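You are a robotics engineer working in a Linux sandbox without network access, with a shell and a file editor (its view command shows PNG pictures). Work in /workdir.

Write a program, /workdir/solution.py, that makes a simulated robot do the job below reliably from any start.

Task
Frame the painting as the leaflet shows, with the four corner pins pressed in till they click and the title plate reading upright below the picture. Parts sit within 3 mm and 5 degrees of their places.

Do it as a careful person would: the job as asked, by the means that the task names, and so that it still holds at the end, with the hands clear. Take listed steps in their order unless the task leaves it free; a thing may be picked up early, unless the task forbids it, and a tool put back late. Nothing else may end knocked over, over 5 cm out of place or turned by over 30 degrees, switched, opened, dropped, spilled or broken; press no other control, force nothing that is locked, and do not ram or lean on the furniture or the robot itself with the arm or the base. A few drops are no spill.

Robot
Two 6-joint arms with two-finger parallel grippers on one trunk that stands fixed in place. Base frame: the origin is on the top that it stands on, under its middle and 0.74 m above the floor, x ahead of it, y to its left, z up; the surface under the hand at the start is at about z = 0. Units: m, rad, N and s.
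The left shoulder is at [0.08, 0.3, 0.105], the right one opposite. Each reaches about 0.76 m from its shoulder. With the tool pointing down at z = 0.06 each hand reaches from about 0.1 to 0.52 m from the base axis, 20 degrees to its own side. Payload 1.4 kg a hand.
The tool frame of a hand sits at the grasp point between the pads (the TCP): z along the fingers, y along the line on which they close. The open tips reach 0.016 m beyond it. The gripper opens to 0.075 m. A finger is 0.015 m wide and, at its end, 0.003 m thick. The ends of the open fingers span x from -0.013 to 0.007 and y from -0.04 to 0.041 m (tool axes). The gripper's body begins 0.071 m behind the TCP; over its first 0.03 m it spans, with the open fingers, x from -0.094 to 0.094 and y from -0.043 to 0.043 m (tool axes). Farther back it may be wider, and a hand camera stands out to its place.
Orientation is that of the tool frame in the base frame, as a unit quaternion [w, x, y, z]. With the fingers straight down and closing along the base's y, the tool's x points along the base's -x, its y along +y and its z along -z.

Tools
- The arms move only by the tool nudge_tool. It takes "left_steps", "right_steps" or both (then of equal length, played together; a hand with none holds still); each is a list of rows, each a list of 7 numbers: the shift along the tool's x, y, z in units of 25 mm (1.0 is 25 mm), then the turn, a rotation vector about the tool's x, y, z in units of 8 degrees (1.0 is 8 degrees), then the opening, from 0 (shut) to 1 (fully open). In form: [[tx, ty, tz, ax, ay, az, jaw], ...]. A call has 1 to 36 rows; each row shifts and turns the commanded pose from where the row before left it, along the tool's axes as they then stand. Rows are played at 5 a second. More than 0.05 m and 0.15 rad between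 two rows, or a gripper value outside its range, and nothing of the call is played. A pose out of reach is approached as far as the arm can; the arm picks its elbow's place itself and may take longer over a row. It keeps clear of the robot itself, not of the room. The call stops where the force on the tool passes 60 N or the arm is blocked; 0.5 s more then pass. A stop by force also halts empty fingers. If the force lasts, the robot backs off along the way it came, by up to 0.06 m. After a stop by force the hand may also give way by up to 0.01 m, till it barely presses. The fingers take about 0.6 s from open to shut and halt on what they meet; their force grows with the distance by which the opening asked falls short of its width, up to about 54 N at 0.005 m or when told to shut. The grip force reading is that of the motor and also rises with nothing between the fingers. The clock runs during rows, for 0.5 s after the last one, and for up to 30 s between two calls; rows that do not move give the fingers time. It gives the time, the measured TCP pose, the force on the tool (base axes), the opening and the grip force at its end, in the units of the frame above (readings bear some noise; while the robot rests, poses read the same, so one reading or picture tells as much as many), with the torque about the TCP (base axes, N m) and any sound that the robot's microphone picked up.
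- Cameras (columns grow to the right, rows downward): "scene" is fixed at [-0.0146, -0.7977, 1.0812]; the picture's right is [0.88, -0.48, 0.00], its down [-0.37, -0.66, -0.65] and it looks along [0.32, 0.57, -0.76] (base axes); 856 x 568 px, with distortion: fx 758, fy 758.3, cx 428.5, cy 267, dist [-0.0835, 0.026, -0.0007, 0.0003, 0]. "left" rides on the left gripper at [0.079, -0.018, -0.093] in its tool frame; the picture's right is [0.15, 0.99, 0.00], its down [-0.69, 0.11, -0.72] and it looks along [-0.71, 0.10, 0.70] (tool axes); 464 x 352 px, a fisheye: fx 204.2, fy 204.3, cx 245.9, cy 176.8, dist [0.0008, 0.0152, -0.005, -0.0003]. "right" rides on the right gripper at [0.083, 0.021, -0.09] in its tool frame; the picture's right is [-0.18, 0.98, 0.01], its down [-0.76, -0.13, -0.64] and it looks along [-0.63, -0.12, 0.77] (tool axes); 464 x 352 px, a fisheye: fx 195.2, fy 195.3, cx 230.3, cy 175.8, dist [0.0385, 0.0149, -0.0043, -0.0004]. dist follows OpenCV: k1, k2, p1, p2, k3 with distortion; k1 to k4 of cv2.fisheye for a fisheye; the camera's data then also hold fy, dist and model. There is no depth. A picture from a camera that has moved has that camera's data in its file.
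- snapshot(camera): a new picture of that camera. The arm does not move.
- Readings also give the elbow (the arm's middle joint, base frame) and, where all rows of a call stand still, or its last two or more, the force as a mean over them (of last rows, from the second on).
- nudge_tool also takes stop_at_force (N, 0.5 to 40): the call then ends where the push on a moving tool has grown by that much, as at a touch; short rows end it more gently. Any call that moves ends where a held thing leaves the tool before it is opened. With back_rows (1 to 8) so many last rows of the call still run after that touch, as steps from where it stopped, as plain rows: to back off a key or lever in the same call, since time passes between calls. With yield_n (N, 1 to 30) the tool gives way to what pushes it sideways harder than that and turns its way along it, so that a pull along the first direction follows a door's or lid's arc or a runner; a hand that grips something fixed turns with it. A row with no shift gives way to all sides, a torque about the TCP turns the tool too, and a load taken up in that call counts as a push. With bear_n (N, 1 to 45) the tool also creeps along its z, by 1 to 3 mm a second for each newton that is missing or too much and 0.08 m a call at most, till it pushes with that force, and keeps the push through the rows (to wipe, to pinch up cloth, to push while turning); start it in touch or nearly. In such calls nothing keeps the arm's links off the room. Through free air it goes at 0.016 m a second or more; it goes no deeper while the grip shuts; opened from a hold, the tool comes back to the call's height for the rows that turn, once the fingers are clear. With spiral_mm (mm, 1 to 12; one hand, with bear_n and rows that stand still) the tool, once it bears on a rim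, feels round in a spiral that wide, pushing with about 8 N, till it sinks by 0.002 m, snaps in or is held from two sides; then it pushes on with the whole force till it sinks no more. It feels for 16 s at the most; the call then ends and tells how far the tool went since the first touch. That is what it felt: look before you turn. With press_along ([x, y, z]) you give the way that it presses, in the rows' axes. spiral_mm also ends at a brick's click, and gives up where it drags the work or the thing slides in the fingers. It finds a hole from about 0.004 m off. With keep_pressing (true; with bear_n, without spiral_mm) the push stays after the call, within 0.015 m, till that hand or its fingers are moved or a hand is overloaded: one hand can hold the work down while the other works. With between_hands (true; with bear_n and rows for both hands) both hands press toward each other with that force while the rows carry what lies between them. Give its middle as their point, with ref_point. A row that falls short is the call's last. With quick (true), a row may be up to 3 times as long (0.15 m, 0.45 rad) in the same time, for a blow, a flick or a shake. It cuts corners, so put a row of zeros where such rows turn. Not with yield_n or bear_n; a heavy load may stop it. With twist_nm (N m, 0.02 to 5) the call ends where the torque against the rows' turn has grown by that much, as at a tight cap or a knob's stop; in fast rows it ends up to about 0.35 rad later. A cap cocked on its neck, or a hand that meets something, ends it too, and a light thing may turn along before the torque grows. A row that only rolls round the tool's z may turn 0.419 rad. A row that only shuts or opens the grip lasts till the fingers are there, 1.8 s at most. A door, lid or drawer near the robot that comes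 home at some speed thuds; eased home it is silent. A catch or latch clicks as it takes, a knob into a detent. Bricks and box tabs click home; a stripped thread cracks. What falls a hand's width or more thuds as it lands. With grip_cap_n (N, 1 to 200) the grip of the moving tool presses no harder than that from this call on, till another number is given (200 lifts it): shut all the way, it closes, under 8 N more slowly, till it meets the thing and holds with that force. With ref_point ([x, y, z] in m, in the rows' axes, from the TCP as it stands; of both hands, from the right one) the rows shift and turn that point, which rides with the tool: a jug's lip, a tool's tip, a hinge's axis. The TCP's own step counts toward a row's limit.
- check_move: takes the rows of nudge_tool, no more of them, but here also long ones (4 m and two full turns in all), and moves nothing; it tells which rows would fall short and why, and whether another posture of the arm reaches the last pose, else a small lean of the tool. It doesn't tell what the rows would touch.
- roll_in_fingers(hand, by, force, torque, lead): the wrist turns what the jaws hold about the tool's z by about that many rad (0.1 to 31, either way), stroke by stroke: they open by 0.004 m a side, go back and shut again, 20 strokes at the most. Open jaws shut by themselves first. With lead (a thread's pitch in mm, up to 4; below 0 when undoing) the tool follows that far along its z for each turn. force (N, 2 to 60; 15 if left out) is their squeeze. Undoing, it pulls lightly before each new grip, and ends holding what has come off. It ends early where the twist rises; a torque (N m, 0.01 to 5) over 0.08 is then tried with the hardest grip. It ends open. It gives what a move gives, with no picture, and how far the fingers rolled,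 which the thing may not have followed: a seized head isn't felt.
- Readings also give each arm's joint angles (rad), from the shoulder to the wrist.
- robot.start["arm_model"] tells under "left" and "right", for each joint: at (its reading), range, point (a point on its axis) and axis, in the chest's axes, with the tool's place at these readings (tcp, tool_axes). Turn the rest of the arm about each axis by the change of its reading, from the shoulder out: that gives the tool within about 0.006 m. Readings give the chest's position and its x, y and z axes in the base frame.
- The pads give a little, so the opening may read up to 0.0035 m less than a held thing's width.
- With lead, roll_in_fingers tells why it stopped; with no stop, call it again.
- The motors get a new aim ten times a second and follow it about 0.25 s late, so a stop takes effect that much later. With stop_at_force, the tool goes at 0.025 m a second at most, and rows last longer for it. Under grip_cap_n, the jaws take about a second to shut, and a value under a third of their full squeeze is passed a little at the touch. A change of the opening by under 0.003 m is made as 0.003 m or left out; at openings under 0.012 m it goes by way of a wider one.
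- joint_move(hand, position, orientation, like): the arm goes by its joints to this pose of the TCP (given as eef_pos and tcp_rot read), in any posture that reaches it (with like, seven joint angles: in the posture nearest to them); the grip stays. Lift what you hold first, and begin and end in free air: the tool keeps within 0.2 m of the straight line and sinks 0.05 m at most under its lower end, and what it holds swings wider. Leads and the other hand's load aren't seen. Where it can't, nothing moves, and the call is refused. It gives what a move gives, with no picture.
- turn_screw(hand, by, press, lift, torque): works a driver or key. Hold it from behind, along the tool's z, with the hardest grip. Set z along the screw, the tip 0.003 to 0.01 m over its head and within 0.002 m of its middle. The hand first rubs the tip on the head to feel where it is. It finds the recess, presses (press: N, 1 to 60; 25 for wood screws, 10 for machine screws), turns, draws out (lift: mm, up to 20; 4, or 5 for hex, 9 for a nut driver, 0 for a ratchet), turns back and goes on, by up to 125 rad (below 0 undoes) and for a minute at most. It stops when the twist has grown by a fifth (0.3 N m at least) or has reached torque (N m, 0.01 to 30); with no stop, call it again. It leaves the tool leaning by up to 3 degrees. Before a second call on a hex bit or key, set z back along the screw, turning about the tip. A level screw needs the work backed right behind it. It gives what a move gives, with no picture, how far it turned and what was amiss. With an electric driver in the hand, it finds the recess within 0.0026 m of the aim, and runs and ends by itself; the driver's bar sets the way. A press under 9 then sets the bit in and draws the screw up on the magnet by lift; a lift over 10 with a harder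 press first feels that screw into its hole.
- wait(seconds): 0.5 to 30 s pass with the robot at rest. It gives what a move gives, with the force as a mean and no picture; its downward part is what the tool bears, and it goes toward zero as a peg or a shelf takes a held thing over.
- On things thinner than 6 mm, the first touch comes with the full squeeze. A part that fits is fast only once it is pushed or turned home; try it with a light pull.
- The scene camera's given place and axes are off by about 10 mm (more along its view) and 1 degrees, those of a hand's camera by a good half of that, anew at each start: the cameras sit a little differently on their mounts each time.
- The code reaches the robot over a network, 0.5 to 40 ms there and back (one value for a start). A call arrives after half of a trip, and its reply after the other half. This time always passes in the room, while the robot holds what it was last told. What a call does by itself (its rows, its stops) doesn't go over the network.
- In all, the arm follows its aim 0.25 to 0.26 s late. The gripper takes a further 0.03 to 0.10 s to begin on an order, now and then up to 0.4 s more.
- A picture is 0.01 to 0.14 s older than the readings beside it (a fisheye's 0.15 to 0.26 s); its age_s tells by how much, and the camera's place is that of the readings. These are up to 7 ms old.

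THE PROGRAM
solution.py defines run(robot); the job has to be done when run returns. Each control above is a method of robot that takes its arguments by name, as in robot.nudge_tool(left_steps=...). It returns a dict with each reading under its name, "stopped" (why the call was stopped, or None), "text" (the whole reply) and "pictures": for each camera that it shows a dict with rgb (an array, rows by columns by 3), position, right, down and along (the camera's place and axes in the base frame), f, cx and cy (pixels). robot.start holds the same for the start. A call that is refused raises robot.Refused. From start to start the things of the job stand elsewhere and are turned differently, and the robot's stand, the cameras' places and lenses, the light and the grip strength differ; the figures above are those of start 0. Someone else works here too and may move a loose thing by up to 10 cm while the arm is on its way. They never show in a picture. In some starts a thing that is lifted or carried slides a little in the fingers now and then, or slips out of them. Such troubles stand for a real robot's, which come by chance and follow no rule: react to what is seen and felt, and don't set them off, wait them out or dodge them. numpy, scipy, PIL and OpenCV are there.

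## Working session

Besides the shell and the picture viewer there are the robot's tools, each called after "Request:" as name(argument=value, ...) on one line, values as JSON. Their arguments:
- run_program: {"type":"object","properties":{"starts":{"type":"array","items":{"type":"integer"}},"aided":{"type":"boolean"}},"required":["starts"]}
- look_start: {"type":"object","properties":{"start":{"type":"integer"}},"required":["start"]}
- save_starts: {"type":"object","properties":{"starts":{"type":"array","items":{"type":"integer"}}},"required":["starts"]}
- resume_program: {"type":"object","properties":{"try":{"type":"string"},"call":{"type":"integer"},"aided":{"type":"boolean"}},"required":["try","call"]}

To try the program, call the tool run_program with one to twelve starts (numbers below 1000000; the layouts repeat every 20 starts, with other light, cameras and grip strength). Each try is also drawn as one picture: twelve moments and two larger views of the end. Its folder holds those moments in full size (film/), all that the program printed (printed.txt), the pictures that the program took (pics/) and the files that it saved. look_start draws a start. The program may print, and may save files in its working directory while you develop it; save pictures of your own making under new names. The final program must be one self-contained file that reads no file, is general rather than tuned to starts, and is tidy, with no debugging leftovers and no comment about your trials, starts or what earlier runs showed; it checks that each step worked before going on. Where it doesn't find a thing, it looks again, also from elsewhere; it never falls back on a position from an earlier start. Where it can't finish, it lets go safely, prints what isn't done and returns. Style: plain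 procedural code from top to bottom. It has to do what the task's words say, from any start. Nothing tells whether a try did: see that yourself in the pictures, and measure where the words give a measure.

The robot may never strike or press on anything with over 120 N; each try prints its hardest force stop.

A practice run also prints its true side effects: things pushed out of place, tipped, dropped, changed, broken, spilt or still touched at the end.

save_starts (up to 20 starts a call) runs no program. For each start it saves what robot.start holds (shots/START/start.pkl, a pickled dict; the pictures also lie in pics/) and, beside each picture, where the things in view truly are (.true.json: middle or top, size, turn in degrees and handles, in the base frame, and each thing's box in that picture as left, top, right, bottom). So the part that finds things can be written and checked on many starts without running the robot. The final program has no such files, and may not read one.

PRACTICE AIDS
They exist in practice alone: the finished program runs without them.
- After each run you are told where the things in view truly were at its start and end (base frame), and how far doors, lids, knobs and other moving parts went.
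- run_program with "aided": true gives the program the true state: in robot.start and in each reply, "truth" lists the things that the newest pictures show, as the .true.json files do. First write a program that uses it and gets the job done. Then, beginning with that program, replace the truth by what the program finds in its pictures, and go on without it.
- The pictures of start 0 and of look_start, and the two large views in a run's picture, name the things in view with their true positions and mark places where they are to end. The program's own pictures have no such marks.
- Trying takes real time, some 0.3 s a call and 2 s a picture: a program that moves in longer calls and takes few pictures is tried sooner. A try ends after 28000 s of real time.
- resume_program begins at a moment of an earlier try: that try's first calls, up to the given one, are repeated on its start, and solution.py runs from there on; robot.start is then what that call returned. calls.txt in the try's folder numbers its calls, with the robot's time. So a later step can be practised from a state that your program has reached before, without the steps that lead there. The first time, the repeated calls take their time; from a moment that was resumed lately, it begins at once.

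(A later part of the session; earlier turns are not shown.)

```bash
cd /workdir && cat src/62_looks.py src/80_rails.py
```

```text
def survey(job):
    find_parts(job, look_round(job, job.arms[::-1], NEAR), job.parts)


def search_views(job, views, parts):
    """Search the views for those of the parts that are missing, and make sure of each find by a close look."""
    missing = [part for part in parts if part.pose is None]
    find_parts(job, views, missing)
    for part in missing:
        if part.pose is not None:
            inspect(job, part)


def track_down(job, part):
    """Look for a lost part round its last place, and for a pin also farther on, where its head pointed."""
    level = level_frame(part, part.last)
    level[2, 3] = job.board[2, 3]
    for ahead in (0.04, 0.18) if part.kind == "pin" else (0.0,):
        if part.pose is None:
            patch = put(level, grid((0.13, 0.13), 0.043).reshape(-1, 3) + (ahead, 0, 0))
            view = close_look(job, np.vstack([patch.mean(0), patch]), 0.22, height=0.08)
            search_views(job, [view] if view else [], [part])
    part.last = None


def find_all(job, parts, rounds=4):
    """Look round, ever more widely, till all the parts are found. In the end, one of them will do."""
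    for part in parts:
        if part.pose is None and part.last is not None:
            track_down(job, part)
    sides = job.arms[1:] if parts[0].kind == "pin" else job.arms[::-1]
    searches = [(sides, NEAR), (sides, FAR), (job.arms, NEAR), (job.arms, FAR)]
    for arms, patches in searches[:rounds]:
        if any(part.pose is None for part in parts):
            search_views(job, look_round(job, arms, patches), parts)
    if rounds == len(searches) and all(part.pose is None for part in parts):
        raise Trouble(f"the {parts[0].name} was not found")


def refind(job, part, view, any_way_up):
    """Refine a part's pose in a fresh view, or search the view for it where it has moved. Tells whether it was found."""
    slanting, grazing = on_the_frame(job, part, part.pose), 1 - from_above(view.pose[:3, 3], part.pose[:3, 3])
    if part.is_rail:
        leeway = (5, 5, 4, 10, 2, 2) if slanting else (5, 5, 1.5, 0.5, 1.5, 4)
    else:
        leeway = (2, 5, 0.8 + 2 * grazing, 0.1, 1, 5) if part.kind == "pin" else (2.5, 2.5, 0.8 + 2 * grazing, 1.5, 2, 3)
    pose, score = recognise(job, part, view, part.pose, leeway, 8)
    if part.kind == "pin" and score < 0.75:
        guesses = [frame(part.pose[:3, 2] * [along, along, 0]) @ part.pose for along in (-0.012, 0, 0.008, 0.016, 0.024, 0.032)]
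        pose, score = best_fit(recognise(job, part, view, guess, (4, *leeway[1:]), 8) for guess in guesses)
    if any_way_up and (slanting or not part.is_rail or pose[2, 2] < 0.9 or score < 0.6):
        pose, score = best_fit([(pose, 0.9 * score), identify(job, [view], part, level_frame(part, part.pose))])
    keep("again", job, part, view); part.score = score  #DEBUG
    allowance = max(0.12 * (part.seat is not None), 0.1 * (part.kind == "pin"), 0.3 * grazing * (not part.is_rail))
    if score < ENOUGH[part.kind] - allowance or is_taken(job, part, pose):
        say("  not at its place", part.name, round(score, 2))  #DEBUG
        lose(part)
        find_parts(job, [view], [part])
        return part.pose is not None
    if part.is_rail and not slanting:
        resting = lying(job, part, level_frame(part, pose), round(math.atan2(pose[2, 1], pose[2, 2]) / (np.pi / 2)) * np.pi / 2)
        if norm(holes_of(job, part, resting) - holes_of(job, part, pose)).max() < 0.006:
            pose, _ = locate(job, part, [view], resting, level_frame(part, resting), (3, 2, 0.05, 0.05, 0.03, 1), 3)
    part.pose, part.last = pose, None
    return True


def advance(part, time):
    """Put a creeping part where it will be at a time."""
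    part.pose, part.time = frame(part.creep * min(time - part.time, 60)) @ part.pose, time


def on_the_board(job, point):
    return within(put(inv(job.board), point), BOARD * job.scale)


def free_run(job, pose, things):
    """How far a lying pin can creep head first till one of the things, or from the table the board's edge, stops it; 1 m at most."""
    barriers = things if on_the_board(job, pose[:3, 3]) else things + floors(job)[:1]
    steps, runs = np.r_[np.arange(0, 0.25, 0.004), 1.0], []
    for angle in (-10, 10):
        track = pose[:3, 3] + np.outer(steps + HEAD[-1][1], rot(UP * angle * DEG) @ unit(pose[:3, 2] * [1, 1, 0] + 1e-9))
        runs.append(steps[np.any([within(put(into, track), half[:2]) for into, half in barriers], axis=0) | (steps == 1)][0])
    return max(runs)


def may_stray(job, part):
    """Whether this is a pin that nothing would stop from creeping out of reach, and that has moved or is about to leave the board."""
    return (part.kind == "pin" and abs(part.pose[2, 2]) < 0.8 and free_run(job, part.pose, fixtures(job)) == 1
            and (part.restless or not on_the_board(job, put(part.pose, 0.06 * UP))))


def find_again(job, part, view, thoroughly=False):
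    """Bring a part and what it lies next to up to date by the newest view. A pin that has moved is watched to see whether it creeps."""
    if distance_to(fixtures(job)[0], part.pose[:3, 3]) < 0.06 and in_sight(view, put(job.painting, job.spots * job.scale)).sum() > 100:
        follow_painting(job, view)
    if distance_to(fixtures(job)[-1], part.pose[:3, 3]) < 0.08:
        follow_board(job, view)
    advance(part, job.time)
    expected, unsure = part.pose, part.last is not None
    if not refind(job, part, view, thoroughly):
        return False
    change = norm((part.pose - expected)[:2, 3])
    if part.kind == "pin" and (part.creep.any() or change > 0.006 or unsure):
        before, then = part.pose, job.time
        pause(job, view.arm, 4)
        view = look(job, view.arm.name)
        advance(part, job.time)
        if not refind(job, part, view, False):
            return False
        ahead = level_frame(part, part.pose)[:3, 0]
        way = (part.pose - before)[:3, 3] @ ahead
        part.creep = ahead * way / (job.time - then) * (way > 0.0013)
        part.restless |= part.creep.any() or change > 0.012
        say("  creep", ((part.pose - before)[:3, 3] * 1000).round(1), round(job.time - then, 1), round(change * 1000))  #DEBUG
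    return True


def nearer_arm_first(job, point):
    return sorted(job.arms, key=lambda arm: norm(arm.base - point))


def close_look(job, points, distance, liking=from_above, height=0.05):
    """A view of the points by the nearer arm that is free and can take one, or None."""
    for arm in nearer_arm_first(job, points[0]):
        if arm.held is None:
            if other(job, arm).held is None:
                park(job, other(job, arm))
            view = go_and_look(job, arm, points, distance, liking, height)
            if view is not None:
                return view
    return None


def inspect(job, part):
    """Take a close look at a lying part, and at the plate's face. Returns the view if the part was found in it.

    A creeping pin is put where a hand can meet it, or looked at again if it is about to come to rest against something.
    """
    for tries_left in (2, 1, 0):
        advance(part, job.time)
        points = put(part.pose, np.vstack([part.middle, part.points[::5]]) * job.scale)
        facing = unit(1.2 * UP + part.pose[:3, 2] * (part.kind == "plate"))
        beside = [thing for thing in clutter(job, part) if distance_to(thing, points[0]) < 0.04 and not part.is_rail]
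        view = close_look(job, points, 0.17 if part.is_rail else 0.15,
                          lambda eye, target: unit(eye - target) @ facing - hidden_by(beside, eye, points).mean())
        if view is None:
            lose(part)
        if view is None or not find_again(job, part, view, True):
            return None
        if part.creep.any():
            seconds = free_run(job, part.pose, clutter(job, part)) / norm(part.creep)
            if seconds > 50 or not tries_left:
                advance(part, job.time + min(seconds, 28))
                break
            advance(part, job.time + seconds)
            pause(job, view.arm, seconds + 3)
            part.time = job.time + 5
        elif part.kind != "plate" or part.pose[2, 2] < -0.8 or ink_on(job, part.pose, view, PLATE[:2]) is not None:
            break
    return view


def views_of_painting(job, marks, distance):
    """Views tied to the canvas that show each of the marks on the frame from two well separated sides."""
    views, rings = [], np.vstack([rim(mark, 0.012, count=12)[:, :3] for mark in marks])
    points = np.vstack([marks.mean(0), rings, put(job.painting, grid(CANVAS * job.scale * 0.7, 0.07).reshape(-1, 3))])

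    def liking(eye, target):
        apart = [norm(unit(eye - mark) - unit(view.pose[:3, 3] - mark)) for view in views for mark in marks]
        return 0.5 * min(apart + [0.8]) + min(unit(eye - marks)[:, 2].min(), 0.65)

    for _ in range(4):
        view = close_look(job, points, distance, liking)
        if view is not None and (anchor if views else follow_painting)(job, view):
            views.append(view)
        if np.min(sum(in_sight(view, rings).reshape(len(marks), -1).all(1) for view in views)) >= 2:
            break
    if not views:
        raise Trouble("the painting is out of sight")
    return views


def sort_long_rails(job):
    """Returns the plain long rail and the one that is drilled for the plate."""
    rails = [part for part in job.parts if part.kind == "long"]
    for part in rails:
        find_all(job, [part])
        view = inspect(job, part)
        if view is None:
            raise Trouble(f"the {part.name} has gone from its place")
        places = grid((0.006, 0.003), 0.001).reshape(-1, 3) + UP * RAIL_HEIGHT * job.scale
        part.drilled = sum(darkness(view, part.pose, places + (x * job.scale, 0, 0), PEG_HOLE) for x in (-PEG_PLACE, PEG_PLACE)).max()
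    say("drilled", [round(part.drilled, 2) for part in rails])  #DEBUG
    return sorted(rails, key=lambda part: part.drilled)


# ---------------------------------------------------------------- the rails

SHY, ROLL = 0.012, 22 * DEG


def seat_of(job, kind, side):
    """A rail's place in the painting's frame, on the side where x or y has the given sign."""
    return flat(0, side * CORNER[1] * job.scale, 0, 0) if kind == "long" else flat(side * CORNER[0] * job.scale, 0, 0, np.pi / 2)


def misses(job, part):
    """How far a laid rail's two holes are from their places, in the painting's frame."""
    return holes_of(job, part, inv(job.painting) @ part.pose) - holes_of(job, part, part.seat)


def see_rail(job, part):
    """Measure by its holes how a rail lies at its seat. Returns how far they are from their places."""
    guesses = holes_of(job, part, job.painting @ part.seat)
    views = views_of_painting(job, guesses, 0.16)
    keep("rail", job, part, views)  #DEBUG
    if part.kind == "long":
        part.pose, score = locate(job, part, views, job.painting @ part.seat, job.painting @ part.seat, (4, 3, 0.05, 0.05, 0.03, 1), 8)
        found = score > 0.45
    else:
        (a, first), (b, second) = (find_hole(views, frame(guess, job.painting[:3, :3]) @ frame((0, -0.006, 0.005)),
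                                             HOLE_RADIUS * job.scale, (0.01, 0.018, 0.008)) for guess in guesses)
        along = unit(b - a)
        across = unit(np.cross(UP, along))
        found = min(first, second) >= 2 and abs(norm(b - a) - 2 * part.span * job.scale) < 0.003
        if found:
            part.pose = frame((a + b) / 2, np.c_[along, across, np.cross(along, across)]) @ frame(-UP * RAIL_HEIGHT * job.scale)
    say("  see", part.name, found, (misses(job, part) * 1000).round(1).tolist()); truth(job, "")  #DEBUG
    if not found:
        raise Trouble(f"the {part.name} does not lie as it should")
    return misses(job, part)


def in_the_way(job, part):
    reach = (CORNER + OVERHANG) * job.scale + 0.012
    return gap(moved(part.pose, part_balls(job, part)), [block(job.painting, (-reach[0], -reach[1] - 0.025, -0.03), (*reach, 0.05))]) < 0


def tidy_up(job):
    """See where the loose pins now are. Lay aside those that may stray and, the uppermost first, what lies where the frame is to be."""
    pins = [part for part in job.parts if part.kind == "pin" and part.seat is None]
    for part in pins:
        if part.pose is not None:
            inspect(job, part)
    find_all(job, pins, 2)
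    framed, awkward = all(part.done for part in job.parts if part.is_rail), set()

    def must_move(part):
        return in_the_way(job, part) and not framed or may_stray(job, part) and id(part) not in awkward

    for _ in range(16):
        loose = [part for part in job.parts if part.pose is not None and part.seat is None and must_move(part)]
        if not loose:
            return
        part = max(loose, key=lambda part: part.creep.any() + part.restless + put(part.pose, part.middle)[2])
        if inspect(job, part) and must_move(part):
            takes = ways_to_take(job, part, part.pose, holds_for(job, part))
            needed = part.restless or in_the_way(job, part)
            move = detour(job, part, [way for way in takes if needed or way[0] < 7])
            say("clear", part.name, put(inv(job.board), part.pose[:3, 3]).round(3), needed, takes and round(takes[0][0], 1), move and round(move.cost, 1))  #DEBUG
            if move and len(part.missed) < 4:
                if take(job, part, move):
                    lay_down(job, move.hold.arm, move.goal)
            elif in_the_way(job, part):
                jostle(job, part)
            else:
                awkward.add(id(part))


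def lay_long_rail(job, part, side):
    """Set a long rail down beside the raised canvas and draw it against it with the outer finger."""
    seat = seat_of(job, "long", side)
    arm, goal = fetch(job, [part], lambda part: alike(part, frame((0, side * 0.005, 0.0015)) @ seat))
    bring(job, arm, goal)
    hand, inward = job.painting @ goal @ inv(part.grip), -side * job.painting[:3, 1]
    lower(job, arm, hand)
    let_go(job, arm, 0.005)
    part.pose, part.seat = job.painting @ seat, seat
    slide(job, arm, UP, hand[:3, 3] + 0.001 * UP)
    slide(job, arm, inward, hand[:3, 3] + 0.009 * inward)
    rise(job, arm, -0.003 * inward)


def push_along(job, part, way, distance):
    """Push a laid rail lengthwise by its end. The direction is in the painting's frame."""
    ends = put(inv(job.painting) @ part.pose, np.outer((-1, 1), (part.span + OVERHANG, 0, 0)) * job.scale)
    poke(job, np.r_[ends[np.argmin(ends @ way), :2], 0.011], way, distance)


def line_up(job, part, side, lapped):
    """Check that a laid long rail lies along the canvas, and draw or push it there where it is a little off and not yet lapped."""
    for attempt in range(7):
        x, y, _ = see_rail(job, part).T
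        if abs(x[0]) > 0.016 or np.abs(y).max() > 0.008:
            break
        if abs(x[0]) > (0.006 if lapped else 0.0017 + 0.0005 * attempt):
            push_along(job, part, (-np.sign(x[0]), 0, 0), abs(x[0]) + 0.0008)
        elif (side * y).min() < -0.002:
            draw(job, part, (0, side, 0), 0.002 - (side * y).min())
        elif (side * y).max() > (0.0025 if lapped else 0.0015):
            draw(job, part, (0, -side, 0), 0.002 + (side * y).mean())
        else:
            return
    raise Trouble(f"the {part.name} does not lie along the canvas")


def lap(job, arm, goal, side):
    """Work the held short rail into the long rails' notches: its inner edge feels its way in first and sweeps them into line."""
    part, out, height_error = arm.held, side * job.painting[:3, 0], 0.0
    notches = [side * misses(job, rail)[:, 0].mean() for rail in job.parts if rail.kind == "long"]
    level = frame(axes=(turn(y=side * ROLL) @ goal)[:3, :3])

    def hand(outward, depth, roll):
        height = (RAIL_HEIGHT + RAIL_HALF * math.sin(roll)) * job.scale - depth + height_error
        place = side * (CORNER[0] * job.scale + outward), -SHY, height
        return job.painting @ frame(place) @ turn(y=-side * roll) @ level @ inv(part.grip)

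    def rep(tag): say("  ", tag, ((put(inv(job.painting) @ hand_now(arm), part.grip[:3, 3]) - (side * CORNER[0] * job.scale, 0, 0)) * 1000).round(1), round(arm.force[2]), end="")  #DEBUG
    touching = hand(max(notches) + 0.005, 0.0085, ROLL)
    lower(job, arm, raised(touching, 0.004), 0.0009)
    for _ in range(9):
        if arm.force[2] < 4.5 and (hand_now(arm) - touching)[2, 3] > -0.0045:
            shift(job, arm, UP * -0.0015)
    height_error = min((hand_now(arm) - touching)[2, 3], 0.002)
    rep("felt")  #DEBUG
    say(round(height_error * 1000, 1), end="")  #DEBUG
    swept = hand(min(notches) - 0.003, 0.005, ROLL)
    slide(job, arm, UP, swept[:3, 3])
    slide(job, arm, -out, swept[:3, 3])
    rep("swept")  #DEBUG
    ahead = frame(out * ((hand_now(arm) - swept)[:3, 3] @ out))
    glide(job, arm, ahead @ hand(min(notches) - 0.0055, 0.0075, ROLL / 2), 0.003)
    glide(job, arm, ahead @ hand(min(notches) - 0.007, 0.0085, 0), 0.003)
    rep("down")  #DEBUG
    slide(job, arm, UP, hand(0, 0.0075, 0)[:3, 3])
    slide(job, arm, out, hand(0.0025, 0.0075, 0)[:3, 3])
    rep("back")  #DEBUG


def lay_short_rail(job, side):
    """Lap a short rail a little shy of its place, then push it along by its end till it drops flush."""
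    seat = seat_of(job, "short", side)
    loose = [part for part in job.parts if part.kind == "short" and not part.done]
    dipped = frame(seat[:3, 3] + (side * 0.004, -SHY, RAIL_HEIGHT * job.scale)) @ turn(y=-side * ROLL) @ turn(z=np.pi / 2)
    arm, goal = fetch(job, loose, lambda part: alike(part, dipped))
    part = arm.held
    bring(job, arm, goal)
    lap(job, arm, goal, side)
    let_go(job, arm)
    rise(job, arm)
    part.seat = seat
    return part


def settle(job, part, side, top, bottom):
    """Coax a lapped short rail down flush: push it along, draw the top rail in under it, or draw it off the canvas's edge."""
    pokes = draws = outward = 0
    while True:
        x, y, z = see_rail(job, part).T
        if z.mean() < 0.0011 and z.max() < 0.002:
            for rail, place in ((bottom, x[0]), (top, x[1])):
                rail.pose = frame(job.painting[:3, 0] * (place - misses(job, rail)[0, 0])) @ rail.pose
            return
        if z.mean() > 0.0105 or y.mean() > 0.006 or pokes + draws > 5 or outward > 1:
            raise Trouble(f"the {part.name} does not drop into the notches")
        if z.max() < 0.0055:
            draw(job, part, (side, 0, 0), 0.0015)
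            outward += 1
        elif z[0] < 0.0055 and pokes > draws:
            draw(job, top, (0, -1, 0), 0.002 + misses(job, top)[:, 1].mean())
            draws += 1
        else:
            push_along(job, part, (0, 1, 0), 0.0017 - y.mean() + 0.0007 * pokes)
            pokes += 1


def build_frame(job, top, bottom):
    """Lay the long rails, then the short ones. Rails that were laid before are checked, and done again where they have shifted."""
    short_rails = [part for part in job.parts if part.kind == "short"]
    for part in short_rails:
        if not (part.done and top.done and bottom.done):
            part.seat, part.done = None, False
    for part, side in ((top, 1), (bottom, -1)):
        tidy_up(job)
        if not part.done:
            lay_long_rail(job, part, side)
        part.done = False
        line_up(job, part, side, any(rail.done for rail in short_rails))
        part.done = True
    for side in (1, -1):
        tidy_up(job)
        part = next((part for part in short_rails if part.done and side * part.seat[0, 3] > 0), None) or lay_short_rail(job, side)
        part.done = False
        settle(job, part, side, top, bottom)
        part.done = True
```

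```bash
cd /workdir && cat src/84_pins.py src/90_run.py; grep -n "def go_and_look" -A45 src/40_vision.py
```

```text
# ---------------------------------------------------------------- pins and plate

def sockets(job, part, pose):
    """The holes that take the part's shaft or pegs when it sits at a pose, their radius, and how far those stand out."""
    places, radius, length = ([0], HOLE_RADIUS, -SHAFT[-1][1]) if part.kind == "pin" else ([-PEG_PLACE, PEG_PLACE], PEG_HOLE, -PEG[-1][1])
    return put(pose, np.outer(places, (job.scale, 0, 0))), radius * job.scale, length * job.scale


def crosswise(eye, target, views):
    """How nearly an eye looks at a target from the side, for the view to which it stands most across."""
    ways = unit((np.array([eye] + [view.pose[:3, 3] for view in views]) - target) * [1, 1, 0.3])
    return np.abs(np.cross(ways[0], ways)[:, 2]).max()


def watch(job, arm, seat, views):
    """Place the other hand's camera to see the held part over its seat from a new side. Returns its view or None."""
    holes, _, length = sockets(job, arm.held, job.painting @ seat)
    points = [hole + UP * np.linspace(0, length * 0.6 + 0.008, 8)[:, None] for hole in holes]
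    points = np.vstack([holes.mean(0)] + points + [put(job.painting, job.spots[:2 * len(holes)] * job.scale)])

    def liking(eye, target):
        return crosswise(eye, target, views) - 1.5 * abs(from_above(eye, target) - 0.5)

    return go_and_look(job, other(job, arm), points, 0.13, liking, 0.035, 2.2)


def tie_to_holes(job, arm, seat, view):
    """Correct a view's pose by the holes under the held part. Tells whether it shows any."""
    holes, radius, _ = sockets(job, arm.held, job.painting @ seat)
    anchor(job, view)
    local = inv(hand_now(arm) @ arm.held.grip)
    eye, body = put(local, view.pose[:3, 3]), arm.held.boxes[:1] * job.scale
    holes = [hole for hole in holes if not hidden(eye, put(local, rim(hole, radius)[:, :3]), body).any()]
    found = [find_hole([view], frame(hole), radius, (0.004, 0.004, 0.002)) + (hole,) for hole in holes]
    errors = [hole - place for place, seen, hole in found if seen]
    say("    view", view.arm.name, (np.array(errors) * 1000).round(1).tolist(), (put(inv(job.painting @ frame(seat[:3, 3])), view.pose[:3, 3]) * 100).round(), end="")  #DEBUG
    if errors:
        view.pose = frame(np.mean(errors, axis=0)) @ view.pose
    return bool(errors)


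def sight(job, arm, seat):
    """Measure from two sides how the held part stands over its seat, and note that in its grip. Tells whether it was seen."""
    part, views, own = arm.held, [], look(job, arm.name)
    for attempt in range(4):
        view = watch(job, arm, seat, views) if attempt else own
        if view is not None and tie_to_holes(job, arm, seat, view):
            views.append(view)
            if crosswise(view.pose[:3, 3], hand_now(arm)[:3, 3], views) > 0.6:
                break
    else:
        views += [own] * all(view is not own for view in views)
    guess = hand_now(arm) @ part.grip
    pivot = frame(guess[:3, 3], hand_now(arm)[:3, :3])
    pose, score = locate(job, part, views, guess, pivot, (2.5, 2, 2.5, 1, 5, 1.5), 10)
    say("  sight", round(score, 2), mm(inv(job.painting @ seat) @ pose), "change", mm(inv(pivot) @ pose @ inv(guess) @ pivot))  #DEBUG
    if score > 0.4:
        part.grip = inv(hand_now(arm)) @ pose
    keep("sight", job, part, views)  #DEBUG
    return score > 0.4


def askew(job, arm, seat):
    """How far the held part is turned from its seat, in units of what its holes put up with."""
    leeway = (3, 3, 360) if arm.held.kind == "pin" else (3, 1.5, 0.7)
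    return norm(rotvec(inv(job.painting @ seat) @ hand_now(arm) @ arm.held.grip) / DEG / leeway)


def sink(job, arm, point, target, step, depth, force):
    """Lower a point of the hand onto a target, till a pin clicks or up to a depth below it or a force. Returns the depth reached.

    What holds the hand up would bend the soft wrist and drag the work aside, so each joint is braced against it.
    While the push is light, the hand also circles a little to slip off edges.
    """
    start, lag, clicks = hand_now(arm), aimed(arm) - arm.joints, job.clicks
    lifts = np.array([put(hand_of(arm, arm.joints + turned) - start, point)[2] for turned in 1e-4 * np.eye(6)]) / 1e-4
    brace = lifts / STIFFNESS / (lifts @ (lifts / STIFFNESS))
    first = miss = target - put(start, point)
    way, held_up, growth, reached = first * [1, 1, 0], 0.0, 0.0, first[2]
    for _ in range(20):
        clicked = job.clicks > clicks
        way[2] -= step + min(0.15 * max(held_up, 0), 0.002)
        circle = [0.002 * rot(UP * angle * DEG)[:, 0] for angle in range(0, 361, 45) if growth > 0.6 * step and arm.force[2] < 12]
        braced = max(0.0, held_up + 0.5 * growth - 0.001)
        path = [joints_for(arm, frame(way + aside + braced * UP) @ start) + lag - braced * brace for aside in circle + [0]]
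        cut = play(job, arm, [(aimed(arm) + path[0]) / 2] + path)["cut"]
        miss = target - put(hand_now(arm), point)
        growth = first[2] - miss[2] - way[2] - held_up
        held_up, reached = held_up + growth, max(reached, miss[2])
        way[:2] += 0.5 * miss[:2] * (arm.force[2] < 12)
        say("o" * bool(circle), (miss @ job.painting[:3, :3] * -1000).round(1), round(arm.force[2]), end="", sep="")  #DEBUG
        if cut or clicked or reached > depth or arm.force[2] > force or norm(miss[:2]) > 0.004 + 0.0002 * arm.force[2]:
            break
    for again in range(3):
        if not again or arm.force[2] > 7:
            play(job, arm, np.linspace(aimed(arm), arm.joints + lag, 5)[1:])
    return reached


def dip(job, arm, seat):
    """Ease the held part's shaft or pegs down into their holes till they meet something. Returns how deep they got."""
    _, _, length = sockets(job, arm.held, seat)
    tip, hole = put(arm.held.grip, -UP * length), put(job.painting, seat[:3, 3])
    for step in range(14):
        miss = hole - put(hand_now(arm), tip)
        if miss[2] > -0.003 and norm(miss[:2]) < 0.0004 + 0.00004 * step:
            break
        shift(job, arm, np.r_[0.7 * miss[:2], np.clip(0.6 * (miss[2] + 0.002), -0.002, 0.002)], 0.003)
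    say("  dip", step, (miss @ job.painting[:3, :3] * -1000).round(1), round(askew(job, arm, seat), 1), round(arm.force[2]), end=" ->")  #DEBUG
    depth = sink(job, arm, tip, hole, 0.002, min(length + 0.002, 0.012), arm.force[2] + (13 if arm.held.kind == "pin" else 7))
    truth(job, "", (arm.held.kind,))  #DEBUG
    return depth


def insert(job, arm, seat):
    """Bring the held part's shaft or pegs into their holes with no force, and let go. seat is in the painting's frame."""
    part = arm.held
    _, _, length = sockets(job, part, seat)
    bring(job, arm, raised(seat, length - 0.012))
    poised = job.painting @ raised(seat, length + 0.009)
    lower(job, arm, poised @ inv(part.grip), 0.002)
    for attempt in range(10):
        still_held(arm)
        if not (sight(job, arm, seat) or sight(job, arm, seat)):
            raise Trouble(f"the {part.name} has shifted in the fingers")
        far_off = askew(job, arm, seat) > 2.5
        for _ in range(2):
            if askew(job, arm, seat) > 1:
                glide(job, arm, poised @ inv(part.grip), 0.004)
        if far_off and attempt % 2 == 0:
            continue
        depth = dip(job, arm, seat)
        if depth > 0.006:
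            part.seat, part.squared = seat, hand_now(arm)[:3, 1] @ job.painting[:3, :3]
            let_go(job, arm)
            rise(job, arm)
            truth(job, "", (part.kind,))  #DEBUG
            return
        shift(job, arm, UP * (0.01 + depth), 0.004)
        steer(job, arm, part.grip[:3, 3], poised[:3, 3], 0.003, 3)
    raise Trouble(f"the {part.name} does not go into its hole")


def press(job, part, width, force):
    """Press a part down in its seat till it clicks or up to a force.

    With a width it is gripped, across the way that it was last gripped, and set straight; else shut fingertips push on its top.
    """
    def spot():
        height = 0.0045 - 0.002 * (len(part.missed) % 3) if width else part.points[:, 2].max() + 0.003
        return frame(put(part.pose, UP * height), job.painting[:3, :3])

    hands = [turn(z=yaw * DEG) @ turn(y=lean * DEG) @ DOWN @ frame((width / 10 or 0.0035 * np.tanh(lean / 8), 0, 0))
             for yaw, lean in product(range(0, 360, 15), range(-35, 36, 5))]
    holds = [SimpleNamespace(arm=arm, hand=hand, width=width, cost=6 * norm(hand[:2, 2]) + 2 * abs(hand[:3, 1] @ part.squared))
             for arm, hand in product(job.arms, hands)]
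    options = easiest(job, holds, [spot()], things_near(job, part, part.pose))
    if not options:
        raise Trouble(f"no hand can press on the {part.name}")
    arm, hand = options[0][1].arm, options[0][1].hand
    view = hover(job, arm, spot() @ hand, 0.05)
    follow_painting(job, view)
    pose, score = locate(job, part, [view], part.pose, job.painting @ raised(part.seat, -0.004), (0.4, 0.4, 3, 8, 8, 0.5), 14)
    keep("press", job, part, view)  #DEBUG
    part.pose, part.squared = pose if score > 0.45 else part.pose, hand[:3, 1]
    hand = spot() @ hand
    set_jaw(job, arm, 2.2 * width)
    lower(job, arm, hand)
    set_jaw(job, arm, 0.0)
    say("  press", arm.name, round(score, 2), mm(inv(job.painting @ frame(part.seat[:3, 3])) @ pose), hand[:3, 2].round(2), arm.opening, end="")  #DEBUG
    if abs(arm.opening - width) < 0.004:
        aside = (job.painting @ part.seat - spot())[:3, 3] * [1, 1, 0]
        if width and norm(aside) > 0.002:
            shift(job, arm, aside, 0.0015)
        sink(job, arm, np.zeros(3), hand_now(arm)[:3, 3], 0.0035, 0.04, force)
    else:
        part.missed.append(hand)
    set_jaw(job, arm, 1.8 * width)
    rise(job, arm)
    truth(job, "", (part.kind,))  #DEBUG


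def see_pin(job, part):
    """Look from two sides how a pin sits in its hole. Returns its pose in its seat's frame, or None where it is not there."""
    views = views_of_painting(job, sockets(job, part, raised(job.painting @ part.seat, 0.008))[0], 0.15)
    seat = job.painting @ part.seat
    part.pose, score = best_fit(locate(job, part, views, raised(seat, height), raised(seat, -0.004), (1.2, 1.2, 3, 5, 5, 1), 12)
                                for height in (0, 0.006, 0.012, 0.018))
    say("  seat", part.name, round(score, 2), mm(inv(seat) @ part.pose)); keep("seat", job, part, views)  #DEBUG
    return inv(seat) @ part.pose if score > 0.45 else None


def set_pin(job, sign):
    """Put a pin into a corner's hole and press it in till it clicks."""
    seat = frame(np.r_[sign * CORNER, RAIL_HEIGHT] * job.scale)
    pins = [part for part in job.parts if part.kind == "pin" and not part.done]
    if all(part.seat is None for part in pins):
        if len(pins) > 1:
            tidy_up(job)
        arm, goal = fetch(job, pins, lambda part: alike(part, raised(seat, 0.009)))
        job.clicks = 0
        insert(job, arm, raised(goal, -0.009))
    part = next(part for part in pins if part.seat is not None)
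    part.pose, straight = job.painting @ raised(seat, 0.011), False
    for force in (35, 40, 47, 47, 47):
        if not job.clicks:
            press(job, part, 0.0 if straight else 2 * HEAD[0][0] * job.scale, force)
        off = frame() if job.clicks else see_pin(job, part)
        if off is None:
            lose(part)
            raise Trouble(f"a {part.name} is not in its hole")
        if job.clicks or straight and force > 40 and off[2, 3] < 0.0012:
            part.pose, part.done = job.painting @ seat, True
            return
        straight = off[2, 3] < (0.002 if straight else 0.011) and norm(off[:2, 3]) < 0.0025
    raise Trouble(f"a {part.name} does not click in")


def set_plate(job):
    """Put the title plate upright into the bottom rail's holes and see that it sits flat."""
    seat = flat(0, -CORNER[1] * job.scale, RAIL_HEIGHT * job.scale, 0)
    part = next(part for part in job.parts if part.kind == "plate")
    if part.seat is None:
        arm, _ = fetch(job, [part], lambda part: [raised(seat, 0.001)])
        insert(job, arm, seat)
    for force in (12, 20, 35, 0):
        views = views_of_painting(job, sockets(job, part, raised(job.painting @ seat, 0.008))[0], 0.15)
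        off = title_shift(job, job.painting @ seat, views)
        say("  plate", off); keep("seat", job, part, views)  #DEBUG
        if off is not None and norm(off[:2]) < 0.003:
            part.pose, part.done = job.painting @ seat @ frame(off), off[2] < 0.002
            if part.done:
                return
            if force:
                press(job, part, 0.0, force)
    part.seat = None
    raise Trouble(f"the {part.name} does not sit upright in its holes")


# ---------------------------------------------------------------- the job

def persist(job, step, *arguments):
    """Do a step, and where it goes wrong lay down what is held and begin it again."""
    for tries_left in range(14, -1, -1):
        try:
            empty_hands(job)
            return step(job, *arguments)
        except Exception:
            say("TROUBLE", sys.exception() if isinstance(sys.exception(), Trouble) else traceback.format_exc())  #DEBUG
            if not tries_left:
                raise
        finally:  #DEBUG
            mark(job, step.__name__)  #DEBUG


def withdraw(job):
    """Take both hands, open, clear of the work."""
    for arm in job.arms:
        park(job, arm)
        set_jaw(job, arm, FULL_OPENING)


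def frame_painting(job):
    """The leaflet's steps: long rails, short rails, pins and plate."""
    find_painting(job)
    persist(job, calibrate)
    persist(job, survey)
    covered = any(within(put(inv(job.painting) @ part.pose, part.points), MOUNT).any() for part in job.parts if part.pose is not None)
    persist(job, tidy_up)
    if covered:
        persist(job, calibrate)
    top, bottom = persist(job, sort_long_rails)
    persist(job, build_frame, top, bottom)
    for sign in sorted(SIGNS):
        persist(job, set_pin, sign)
    persist(job, set_plate)


def run(robot):
    job = make_job(robot)
    try:
        frame_painting(job)
    except Exception as trouble:
        print(f"Stopped: {trouble}. Not in place: {', '.join(part.name for part in job.parts if not part.done)}.")
    try:
        persist(job, withdraw)
    except Exception as trouble:
        print(f"The hands are not clear: {trouble}.")
64:def go_and_look(job, arm, points, distance, liking=from_above, height=0.06, farthest=1.5):
65-    """Bring a hand's camera to where it sees the points well, the first one above all. Returns a view or None."""
66-    picture = arm.lens
67-    blank = SimpleNamespace(picture=picture, clear=cv2.erode(hand_mask(arm, picture, FULL_OPENING), np.ones((21, 21)), borderValue=0))
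68-    bearing = math.atan2(*(points[0] - arm.base)[1::-1])
69-    mate, options = other(job, arm), []
70-    theirs = np.vstack([link_balls(mate, mate.joints), moved(hand_now(mate), hand_shape(mate, mate.opening))])
71-    for lean, side, roll, x, y, away in job.dice.uniform([-0.5, -1, -2, -0.7, -0.8, 0.9], [1.1, 1, 2, 0.7, 0.1, farthest], (1800, 6)):
72-        hand = flat(*points[0], bearing) @ turn(y=-lean) @ turn(x=side) @ turn(z=roll) @ DOWN
73-        hand = hand @ frame(-put(arm.mount, unit(np.array([x, y, 1])) * distance * away))
74-        joints = joints_for(arm, hand)
75-        if slack(arm, joints) > 0.08:
76-            blank.pose = hand @ arm.mount
77-            cost = 0.4 * away + 0.03 * np.abs(joints - arm.joints).max()
78-            seen = in_sight(blank, points) & unblocked(blank.pose[:3, 3], points, theirs)
79-            options.append((2 * seen.mean() + liking(blank.pose[:3, 3], points[0]) - cost, joints, hand))
80-    shape, things, ways = hand_shape(arm, FULL_OPENING), clutter(job), 0
81-    for _, joints, hand in sorted(options, key=lambda option: -option[0]):
82-        balls = moved(hand, shape)
83-        if gap(balls, floors(job)) > height and gap(balls, things) > 0.02 and elbow_room(job, arm, joints, FULL_OPENING) > 0.025:
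84-            path, ways = find_way(job, arm, joints), ways + 1
85-            if path is not None:
86-                follow(job, arm, path, FULL_OPENING)
87-                return look(job, arm.name)
88-            if ways == 3:
89-                break
90-    return None
91-
92-
93-def pixels(view, points):
94-    return project(view.picture, put(inv(view.pose), points))
95-
96-
97-def sample(image, at):
98-    """The image's values at any array of pixel positions."""
99-    count = at.size // 2
100-    padded = np.zeros((count // 128 + 1, 128, 2), np.float32)
101-    padded.reshape(-1, 2)[:count] = at.reshape(-1, 2)
102-    values = cv2.remap(image, padded, None, cv2.INTER_LINEAR).reshape((-1,) + image.shape[2:])
103-    return values[:count].reshape(at.shape[:-1] + image.shape[2:])
104-
105-
106-def in_sight(view, points):
107-    return sample(view.clear, pixels(view, points)) > 0
108-
109-
```

```bash
cd /workdir && sed -n 1185,1260p runs/072_start303/calls.txt; ls runs/072_start303/pics | sort -n | awk -F_ '$1>1180 && $1<1300' | grep png | tr '\n' ' '
```

```text
1185 3149.5 s snapshot
1186 3164.5 s nudge_tool
1187 3164.5 s snapshot
1188 3177.6 s nudge_tool
1189 3177.7 s snapshot
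1190 3179.1 s nudge_tool
1191 3180.7 s nudge_tool
1192 3182.2 s nudge_tool
1193 3183.6 s nudge_tool
1194 3184.7 s nudge_tool
1195 3185.8 s nudge_tool
1196 3187.2 s nudge_tool
1197 3189.9 s nudge_tool
1198 3192.8 s nudge_tool
1199 3197.4 s nudge_tool
1200 3199.0 s nudge_tool
1201 3199.0 s snapshot
1202 3207.5 s nudge_tool
1203 3208.6 s nudge_tool
1204 3208.7 s snapshot
1205 3216.2 s nudge_tool
1206 3216.2 s snapshot
1207 3220.7 s nudge_tool
1208 3220.7 s snapshot
1209 3224.7 s nudge_tool
1210 3224.8 s snapshot
1211 3229.3 s nudge_tool
1212 3229.4 s snapshot
1213 3233.1 s nudge_tool
1214 3233.2 s snapshot
1215 3235.7 s nudge_tool
1216 3235.8 s snapshot
1217 3239.3 s nudge_tool
1218 3239.4 s snapshot
1219 3250.6 s nudge_tool
1220 3255.3 s nudge_tool
1221 3255.3 s snapshot
1222 3263.3 s nudge_tool
1223 3264.9 s nudge_tool
1224 3264.9 s snapshot
1225 3268.1 s nudge_tool
1226 3268.1 s snapshot
1227 3276.1 s nudge_tool
1228 3279.9 s nudge_tool
1229 3279.9 s snapshot
1230 3282.9 s nudge_tool
1231 3282.9 s snapshot
1232 3290.3 s nudge_tool
1233 3290.3 s snapshot
1234 3297.1 s nudge_tool
1235 3297.2 s snapshot
1236 3310.7 s nudge_tool
1237 3328.0 s nudge_tool
1238 3328.1 s snapshot
1239 3333.4 s nudge_tool
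1240 3333.5 s snapshot
1241 3339.1 s nudge_tool
1242 3339.1 s snapshot
1243 3345.1 s nudge_tool
1244 3345.1 s snapshot
1245 3351.9 s nudge_tool
1246 3352.0 s snapshot
1247 3361.0 s nudge_tool
1248 3369.2 s nudge_tool
1249 3370.1 s nudge_tool
1250 3370.2 s snapshot
1251 3374.9 s nudge_tool
1252 3374.9 s snapshot
1253 3389.3 s nudge_tool
1254 3390.3 s nudge_tool
1255 3396.5 s nudge_tool
1256 3396.6 s snapshot
1257 3411.9 s nudge_tool
1258 3418.9 s nudge_tool
1259 3419.0 s snapshot
1260 3420.4 s nudge_tool
1181_left.png 1184_right.png 1187_right.png 1189_right.png 1191_right.png 1195_right.png 1197_right.png 1200_right.png 1208_right.png 1216_right.png 1218_right.png 1221_left.png 1223_left.png 1226_right.png 1234_right.png 1242_right.png 1244_right.png 1246_right.png 1248_right.png 1250_right.png 1252_right.png 1254_right.png 1257_right.png 1259_right.png 1271_right.png 1274_right.png 1276_right.png 1278_right.png 1280_right.png 1282_right.png 1284_right.png 1286_right.png 1288_right.png 1291_right.png 1294_right.png 1296_right.png 1299_right.png 
```

```bash
cd /workdir && cat > t90.py <<'E'
import sys,glob,cv2,os,numpy as np
run,a,b=sys.argv[1],int(sys.argv[2]),int(sys.argv[3]); n=0; ims=[]
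files=sorted([f for f in glob.glob(f"runs/{run}/pics/*.png") if not os.path.basename(f).startswith("000")],key=lambda f:int(os.path.basename(f).split("_")[0]))
for l in open(f"runs/{run}/calls.txt"):
    w=l.split()
    if w and w[-1]=="snapshot":
        n+=1
        if a<=int(w[0])<=b:
            im=cv2.resize(cv2.imread(files[n-1]),(464,352)); im=np.uint8(255*(im/255)**.7)
            cv2.putText(im,f"{w[0]} {w[1]} {os.path.basename(files[n-1])}",(3,14),0,.5,(0,0,255),1); ims.append(im)
print(n,len(files))
W=4
cv2.imwrite('v/a.png',np.vstack([np.hstack((ims[i:i+W]+[ims[0]*0]*W)[:W]) for i in range(0,len(ims),W)]))
E
python3 t90.py 072_start303 1187 1235; cat src/72_handling.py
```

```text
1077 1077


# ---------------------------------------------------------------- taking and carrying

def hover(job, arm, hand, jaw=None):
    """Go to just above a pose of the hand, with the other arm out of the way, and take a picture."""
    park(job, other(job, arm))
    travel(job, arm, joints_for(arm, raised(hand, HOVER)), jaw)
    return look(job, arm.name)


def lower(job, arm, hand, tolerance=0.0012):
    """Come down from above to a pose, correcting on the way, and ease off a touch. Returns by how much that held the hand up."""
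    free = arm.force[2]
    for height in (0.02, 0.008):
        if arm.force[2] < free + 8:
            glide(job, arm, raised(hand, height), 0.006)
    steer(job, arm, np.zeros(3), hand[:3, 3], tolerance, 5)
    held_up = max(0.0, (hand_now(arm) - hand)[2, 3]) * (arm.force[2] > free + 6)
    for _ in range(5):
        if arm.force[2] > max(free, 0) + 6:
            shift(job, arm, UP * 0.00015 * arm.force[2])
    return held_up


def rise(job, arm, back=(0, 0, 0), height=HOVER):
    """Draw back from a touch, then go straight up."""
    start = frame(back) @ hand_now(arm)
    play(job, arm, [joints_for(arm, start)] * 2 + line(arm, start, raised(start, height + 0.005), 0.006))


def widest_opening(job, part, hold, hand, most):
    """How far the fingers can open round a part without touching anything else."""
    things = clutter(job, part) + furniture(job)
    for opening in hold.width + np.arange(most, 0.008, -0.003):
        room = min(finger_room(hold.arm, raised(hand, up), opening, things) for up in (0, 0.01, 0.02))
        if room > 0.003 and finger_room(hold.arm, hand, opening, floors(job)) > 0:
            return opening
    return hold.width + 0.008


def take(job, part, move):
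    """Pick a part up, after a last look at it from just above. Tells whether it is in the hand."""
    hold, arm = move.hold, move.hold.arm
    planned, due = move.start @ hold.hand, part.time
    pinch = inv(part.pose) @ planned
    if not find_again(job, part, hover(job, arm, planned, FULL_OPENING)):
        part.missed.append(planned)
        return False
    advance(part, max(due, job.time + 12))
    hand, creeping = part.pose @ pinch, part.creep.any()
    off = inv(planned) @ hand
    say("take", part.name, arm.name, "score", round(part.score, 2), mm(off), "cost", round(move.cost, 1), planned[:3, 2].round(2))  #DEBUG
    if norm(off[:3, 3]) > (0.04 if creeping else 0.009) or norm(rotvec(off)) > 0.2:
        return False
    if creeping and strain(job, hold, hand @ inv(hold.hand), clutter(job, part)) == np.inf:
        return False
    slippery = part.kind == "pin" and not creeping and (hold.cost > 1 or abs(planned[2, 1]) > 0.15 or len(part.missed) > 0)
    set_jaw(job, arm, widest_opening(job, part, hold, hand, 0.014 if slippery else 0.026))
    if creeping:
        pause(job, arm, part.time - job.time - 10)
    deeper = 0.0015 * (len(part.missed) % 3) + 0.0025 * slippery
    held_up = max(0.0, lower(job, arm, raised(hand, -deeper)) - deeper)
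    blocked = held_up > 0.007
    if creeping:
        pause(job, arm, part.time - job.time - 0.5)
    say("  down", mm(inv(hand_now(arm)) @ hand), round(arm.force[2]), round(held_up * 1000, 1), end="")  #DEBUG
    if not blocked:
        set_jaw(job, arm, 0.0)
    off = inv(hand_now(arm)) @ raised(hand, 0.6 * held_up)
    say("  opening", arm.opening, round(hold.width, 4), mm(off))  #DEBUG
    if blocked or not -0.004 < arm.opening - hold.width < 0.0015:
        part.missed.append(hand)
        set_jaw(job, arm, arm.opening if blocked else max(arm.opening, hold.width) + 0.008)
        rise(job, arm)
        return False
    arm.held, part.hold, part.seat, part.missed, part.creep = part, hold, None, [], np.zeros(3)
    part.grip = frame(off[:3, 3] * [1, 0, 1], rot(rotvec(off) * [0, 1, 0])) @ inv(hold.hand)
    rise(job, arm)
    return True


def check_grip(job, arm, view):
    """Make sure that the part is still held, and see whether it has slid in the fingers."""
    still_held(arm)
    part, hand = arm.held, view.pose @ inv(arm.mount)
    if part.is_rail:
        pivot, leeway = hand @ frame(axes=part.grip[:3, :3]), (6, 1, 2, 0.2, 2, 0.7)
    else:
        pivot, leeway = hand, (3, 0.7, 1.5, 0.5, 3, 1)
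    pose, score = locate(job, part, [view], hand @ part.grip, pivot, leeway, 10)
    if score < 0.55 and not part.is_rail:
        farther = locate(job, part, [view], hand @ part.grip, pivot, (8, 0.7, 4, 0.5, 15, 1), 25)
        pose, score = farther if farther[1] > score + 0.15 else (pose, score)
    slip = inv(hand) @ pose @ inv(part.grip)
    say("  in hand", round(score, 2), mm(slip), arm.opening)  #DEBUG
    keep("hand", job, part, view)  #DEBUG
    if score > 0.35:
        trust = 1.0 if norm(slip[:3, 3]) > 0.004 or norm(rotvec(slip)) > 2.5 * DEG else 0.55
        part.grip = frame(trust * slip[:3, 3], rot(trust * rotvec(slip))) @ part.grip


def bring(job, arm, goal):
    """Carry the held part to just above a pose given in the painting's frame."""
    for _ in range(3):
        planned = job.painting @ goal @ inv(arm.held.grip)
        view = hover(job, arm, planned)
        follow_painting(job, view)
        check_grip(job, arm, view)
        if norm((job.painting @ goal @ inv(arm.held.grip) - planned)[:3, 3]) < 0.012:
            return view
    raise Trouble("the painting or the part in the hand keeps moving")


def let_go(job, arm, extra=0.01):
    part = arm.held
    part.pose, part.grip, arm.held = hand_now(arm) @ part.grip, None, None
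    set_jaw(job, arm, arm.opening + extra)


def lay_down(job, arm, pose):
    """Lay the held part down at a free place, and see whether a pin stays there."""
    part = arm.held
    check_grip(job, arm, hover(job, arm, pose @ inv(part.grip)))
    hand = raised(pose, 0.001) @ inv(part.grip)
    lower(job, arm, hand, 0.002)
    let_go(job, arm)
    rise(job, arm)
    if part.kind == "pin":
        part.last = part.pose
        find_again(job, part, hover(job, arm, hand, FULL_OPENING), True)


def empty_hands(job):
    """Lay down whatever is held."""
    for arm in job.arms:
        part = arm.held
        if part is not None:
            rise(job, arm, height=0.02)
            hold = SimpleNamespace(arm=arm, hand=inv(part.grip), width=part.hold.width, cost=0.0)
            move = detour(job, part, [(0.0, hold, None), (1.0, part.hold, None)])
            if move is None:
                raise Trouble(f"there is no place to lay the {part.name} down")
            lay_down(job, arm, move.goal)


def slide(job, arm, way, target):
    """Move the hand in a direction till it is level with a point, or till something holds it back by a few newtons."""
    long_strokes = (target - hand_now(arm)[:3, 3]) @ way / 0.014
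    for stroke in range(6 + int(long_strokes)):
        short = (target - hand_now(arm)[:3, 3]) @ way
        if short > 0.0005 and arm.force[2] < 12:
            shift(job, arm, way * (min(short, 0.014) if stroke < long_strokes else min(0.7 * short + 0.0005, 0.0025)), 0.0015)


def poke_pose(job, spot, way):
    """The arm whose shut fingertips best push on a spot in a level direction, with its poses before and at the touch."""
    best, things = (np.inf, None, None, None), [thing for thing in clutter(job) + floors(job) if distance_to(thing, spot) < 0.2]
    for arm, yaw, lean, side in product(job.arms, range(0, 360, 15), range(-55, 56, 11), range(-30, 31, 15)):
        hand = flat(*spot, math.atan2(way[1], way[0]) + yaw * DEG) @ turn(y=lean * DEG) @ turn(x=side * DEG) @ DOWN
        balls = moved(hand, hand_balls(0))
        ahead, height = (balls[:, :3] - spot) @ way + balls[:, 3], balls[:, 2] - spot[2]
        tip, flank = ahead[height < 0.006].max(), ahead[height < 0.016].max()
        hold = SimpleNamespace(arm=arm, hand=frame(-way * (flank + 0.008)) @ hand, width=0.0, cost=400 * (flank - tip))
        cost = strain(job, hold, frame(), things, best[0])
        if cost < best[0]:
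            best = cost, arm, hold.hand, frame(-way * (tip + flank) / 2) @ hand
    return best[1:]


def poke(job, spot, way, distance):
    """Push lightly on a spot with the shut fingertips; spot and direction are in the painting's frame. Tells whether a hand could."""
    arm, start, touch = poke_pose(job, put(job.painting, spot), job.painting[:3, :3] @ way)
    if arm is None:
        return False
    start, end = inv(job.painting) @ start, put(inv(job.painting), touch[:3, 3]) + np.multiply(way, distance)
    follow_painting(job, hover(job, arm, job.painting @ start, 0.0))
    held_up = lower(job, arm, job.painting @ start)
    free = held_up < 0.004
    if free:
        shift(job, arm, UP * 0.002 * (held_up > 0))
        slide(job, arm, job.painting[:3, :3] @ way, put(job.painting, end))
    say("  poke", arm.name, start[:3, 2].round(2), start[:3, 0].round(2), ((put(inv(job.painting), hand_now(arm)[:3, 3]) - end) * 1000).round(1), arm.force)  #DEBUG
    rise(job, arm, job.painting[:3, :3] @ way * -0.006 * free)
    return free


def draw(job, part, way, distance):
    """Move a laid rail sideways with the inside of one finger. The direction is in the painting's frame."""
    holds = [hold for hold in holds_for(job, part) if abs(hold.hand[0, 3]) < 0.08]
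    for _, hold, start in ways_to_take(job, part, job.painting @ raised(part.seat, 0.003), holds)[:1]:
        hand = inv(job.painting) @ frame((part.pose - start)[:3, 3] * [1, 1, 0]) @ start @ hold.hand
        follow_painting(job, hover(job, hold.arm, job.painting @ hand, hold.width + 0.014))
        hand, way = job.painting @ hand, job.painting[:3, :3] @ way
        free = lower(job, hold.arm, hand) < 0.003
        if free:
            slide(job, hold.arm, way, hand[:3, 3] + way * (0.007 + distance))
        say("  draw", part.name, hold.arm.name, round(distance, 4), ((hand_now(hold.arm) - hand)[:3, 3] @ job.painting[:3, :3] * 1000).round(1))  #DEBUG
        rise(job, hold.arm, -0.006 * way * free)


def jostle(job, part):
    """Push a part that the fingers cannot get round toward more open ground and into easier reach."""
    balls, things = moved(part.pose, part_balls(job, part)), clutter(job, part) + furniture(job)
    part.missed = []

    def reach(way):
        return min(norm((balls[:, :3].mean(0) + 0.025 * way - arm.base)[:2]) for arm in job.arms)

    def cost(stroke):
        return job.dice.uniform(0, 0.005) + max(reach(stroke[1]), 0.42) - min(gap(moved(frame(0.025 * stroke[1]), balls), things), 0.025)

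    def toward_the_brink(way):
        return way @ job.board[:3, 0] < 0 and put(inv(job.board), balls[:, :3].mean(0) + 0.06 * way)[0] < -BOARD[0]

    ways = [rot(UP * angle * DEG)[:, 0] for angle in range(0, 360, 30)]
    ways = [way for way in ways if reach(way) < max(0.5, reach(0 * way)) and not toward_the_brink(way)]
    strokes = product(balls[::1 + len(balls) // 6], ways)
    for ball, way in sorted(strokes, key=cost):
        spot = np.r_[ball[:2], put(part.pose, part.middle)[2] - 0.003] - way * ball[3]
        track = np.c_[np.linspace(spot - 0.012 * way, spot + 0.022 * way, 9), np.full(9, 0.004)]
        if gap(track, things) > 0.002 and poke(job, put(inv(job.painting), spot), way @ job.painting[:3, :3], 0.025):
            return
    raise Trouble(f"the {part.name} lies where no hand can get at it")


def handiest(job, parts, goals_for):
    """The part that is easiest to bring to one of its goals. Where those found nearby are awkward, the others are looked for afar."""
    for rounds in (1, 4):
        find_all(job, parts, rounds)
        known = [part for part in parts if part.pose is not None]
        costs = [handiness(job, part, goals_for(part)) + part.tries - 15 * part.creep.any() for part in known]
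        if min(costs, default=99) < 20:
            break
    return known[np.argmin(costs)]


def fetch(job, parts, goals_for):
    """Get one of the parts into a hand, held so that it can be put at one of its goals. Returns the arm and that goal.

    goals_for(part) lists the goals in the painting's frame. Where need be, the part is laid down and taken anew.
    """
    part, detours = None, 0
    for attempt in range(10):
        if part is None or part.pose is None or attempt % 3 == 0 and not part.creep.any():
            part = handiest(job, parts, goals_for)
        part.tries += 1
        if not inspect(job, part):
            continue
        move, last = next_move(job, part, [job.painting @ goal for goal in goals_for(part)], detours)
        say("plan", part.name, put(inv(job.board), part.pose[:3, 3]).round(3), move and (round(move.cost, 1), last))  #DEBUG
        if move is None or len(part.missed) > 3:
            jostle(job, part)
        elif take(job, part, move):
            if last:
                return move.hold.arm, inv(job.painting) @ move.goal
            lay_down(job, move.hold.arm, move.goal)
            detours += 1
    raise Trouble(f"the {parts[0].name} could not be picked up")
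```

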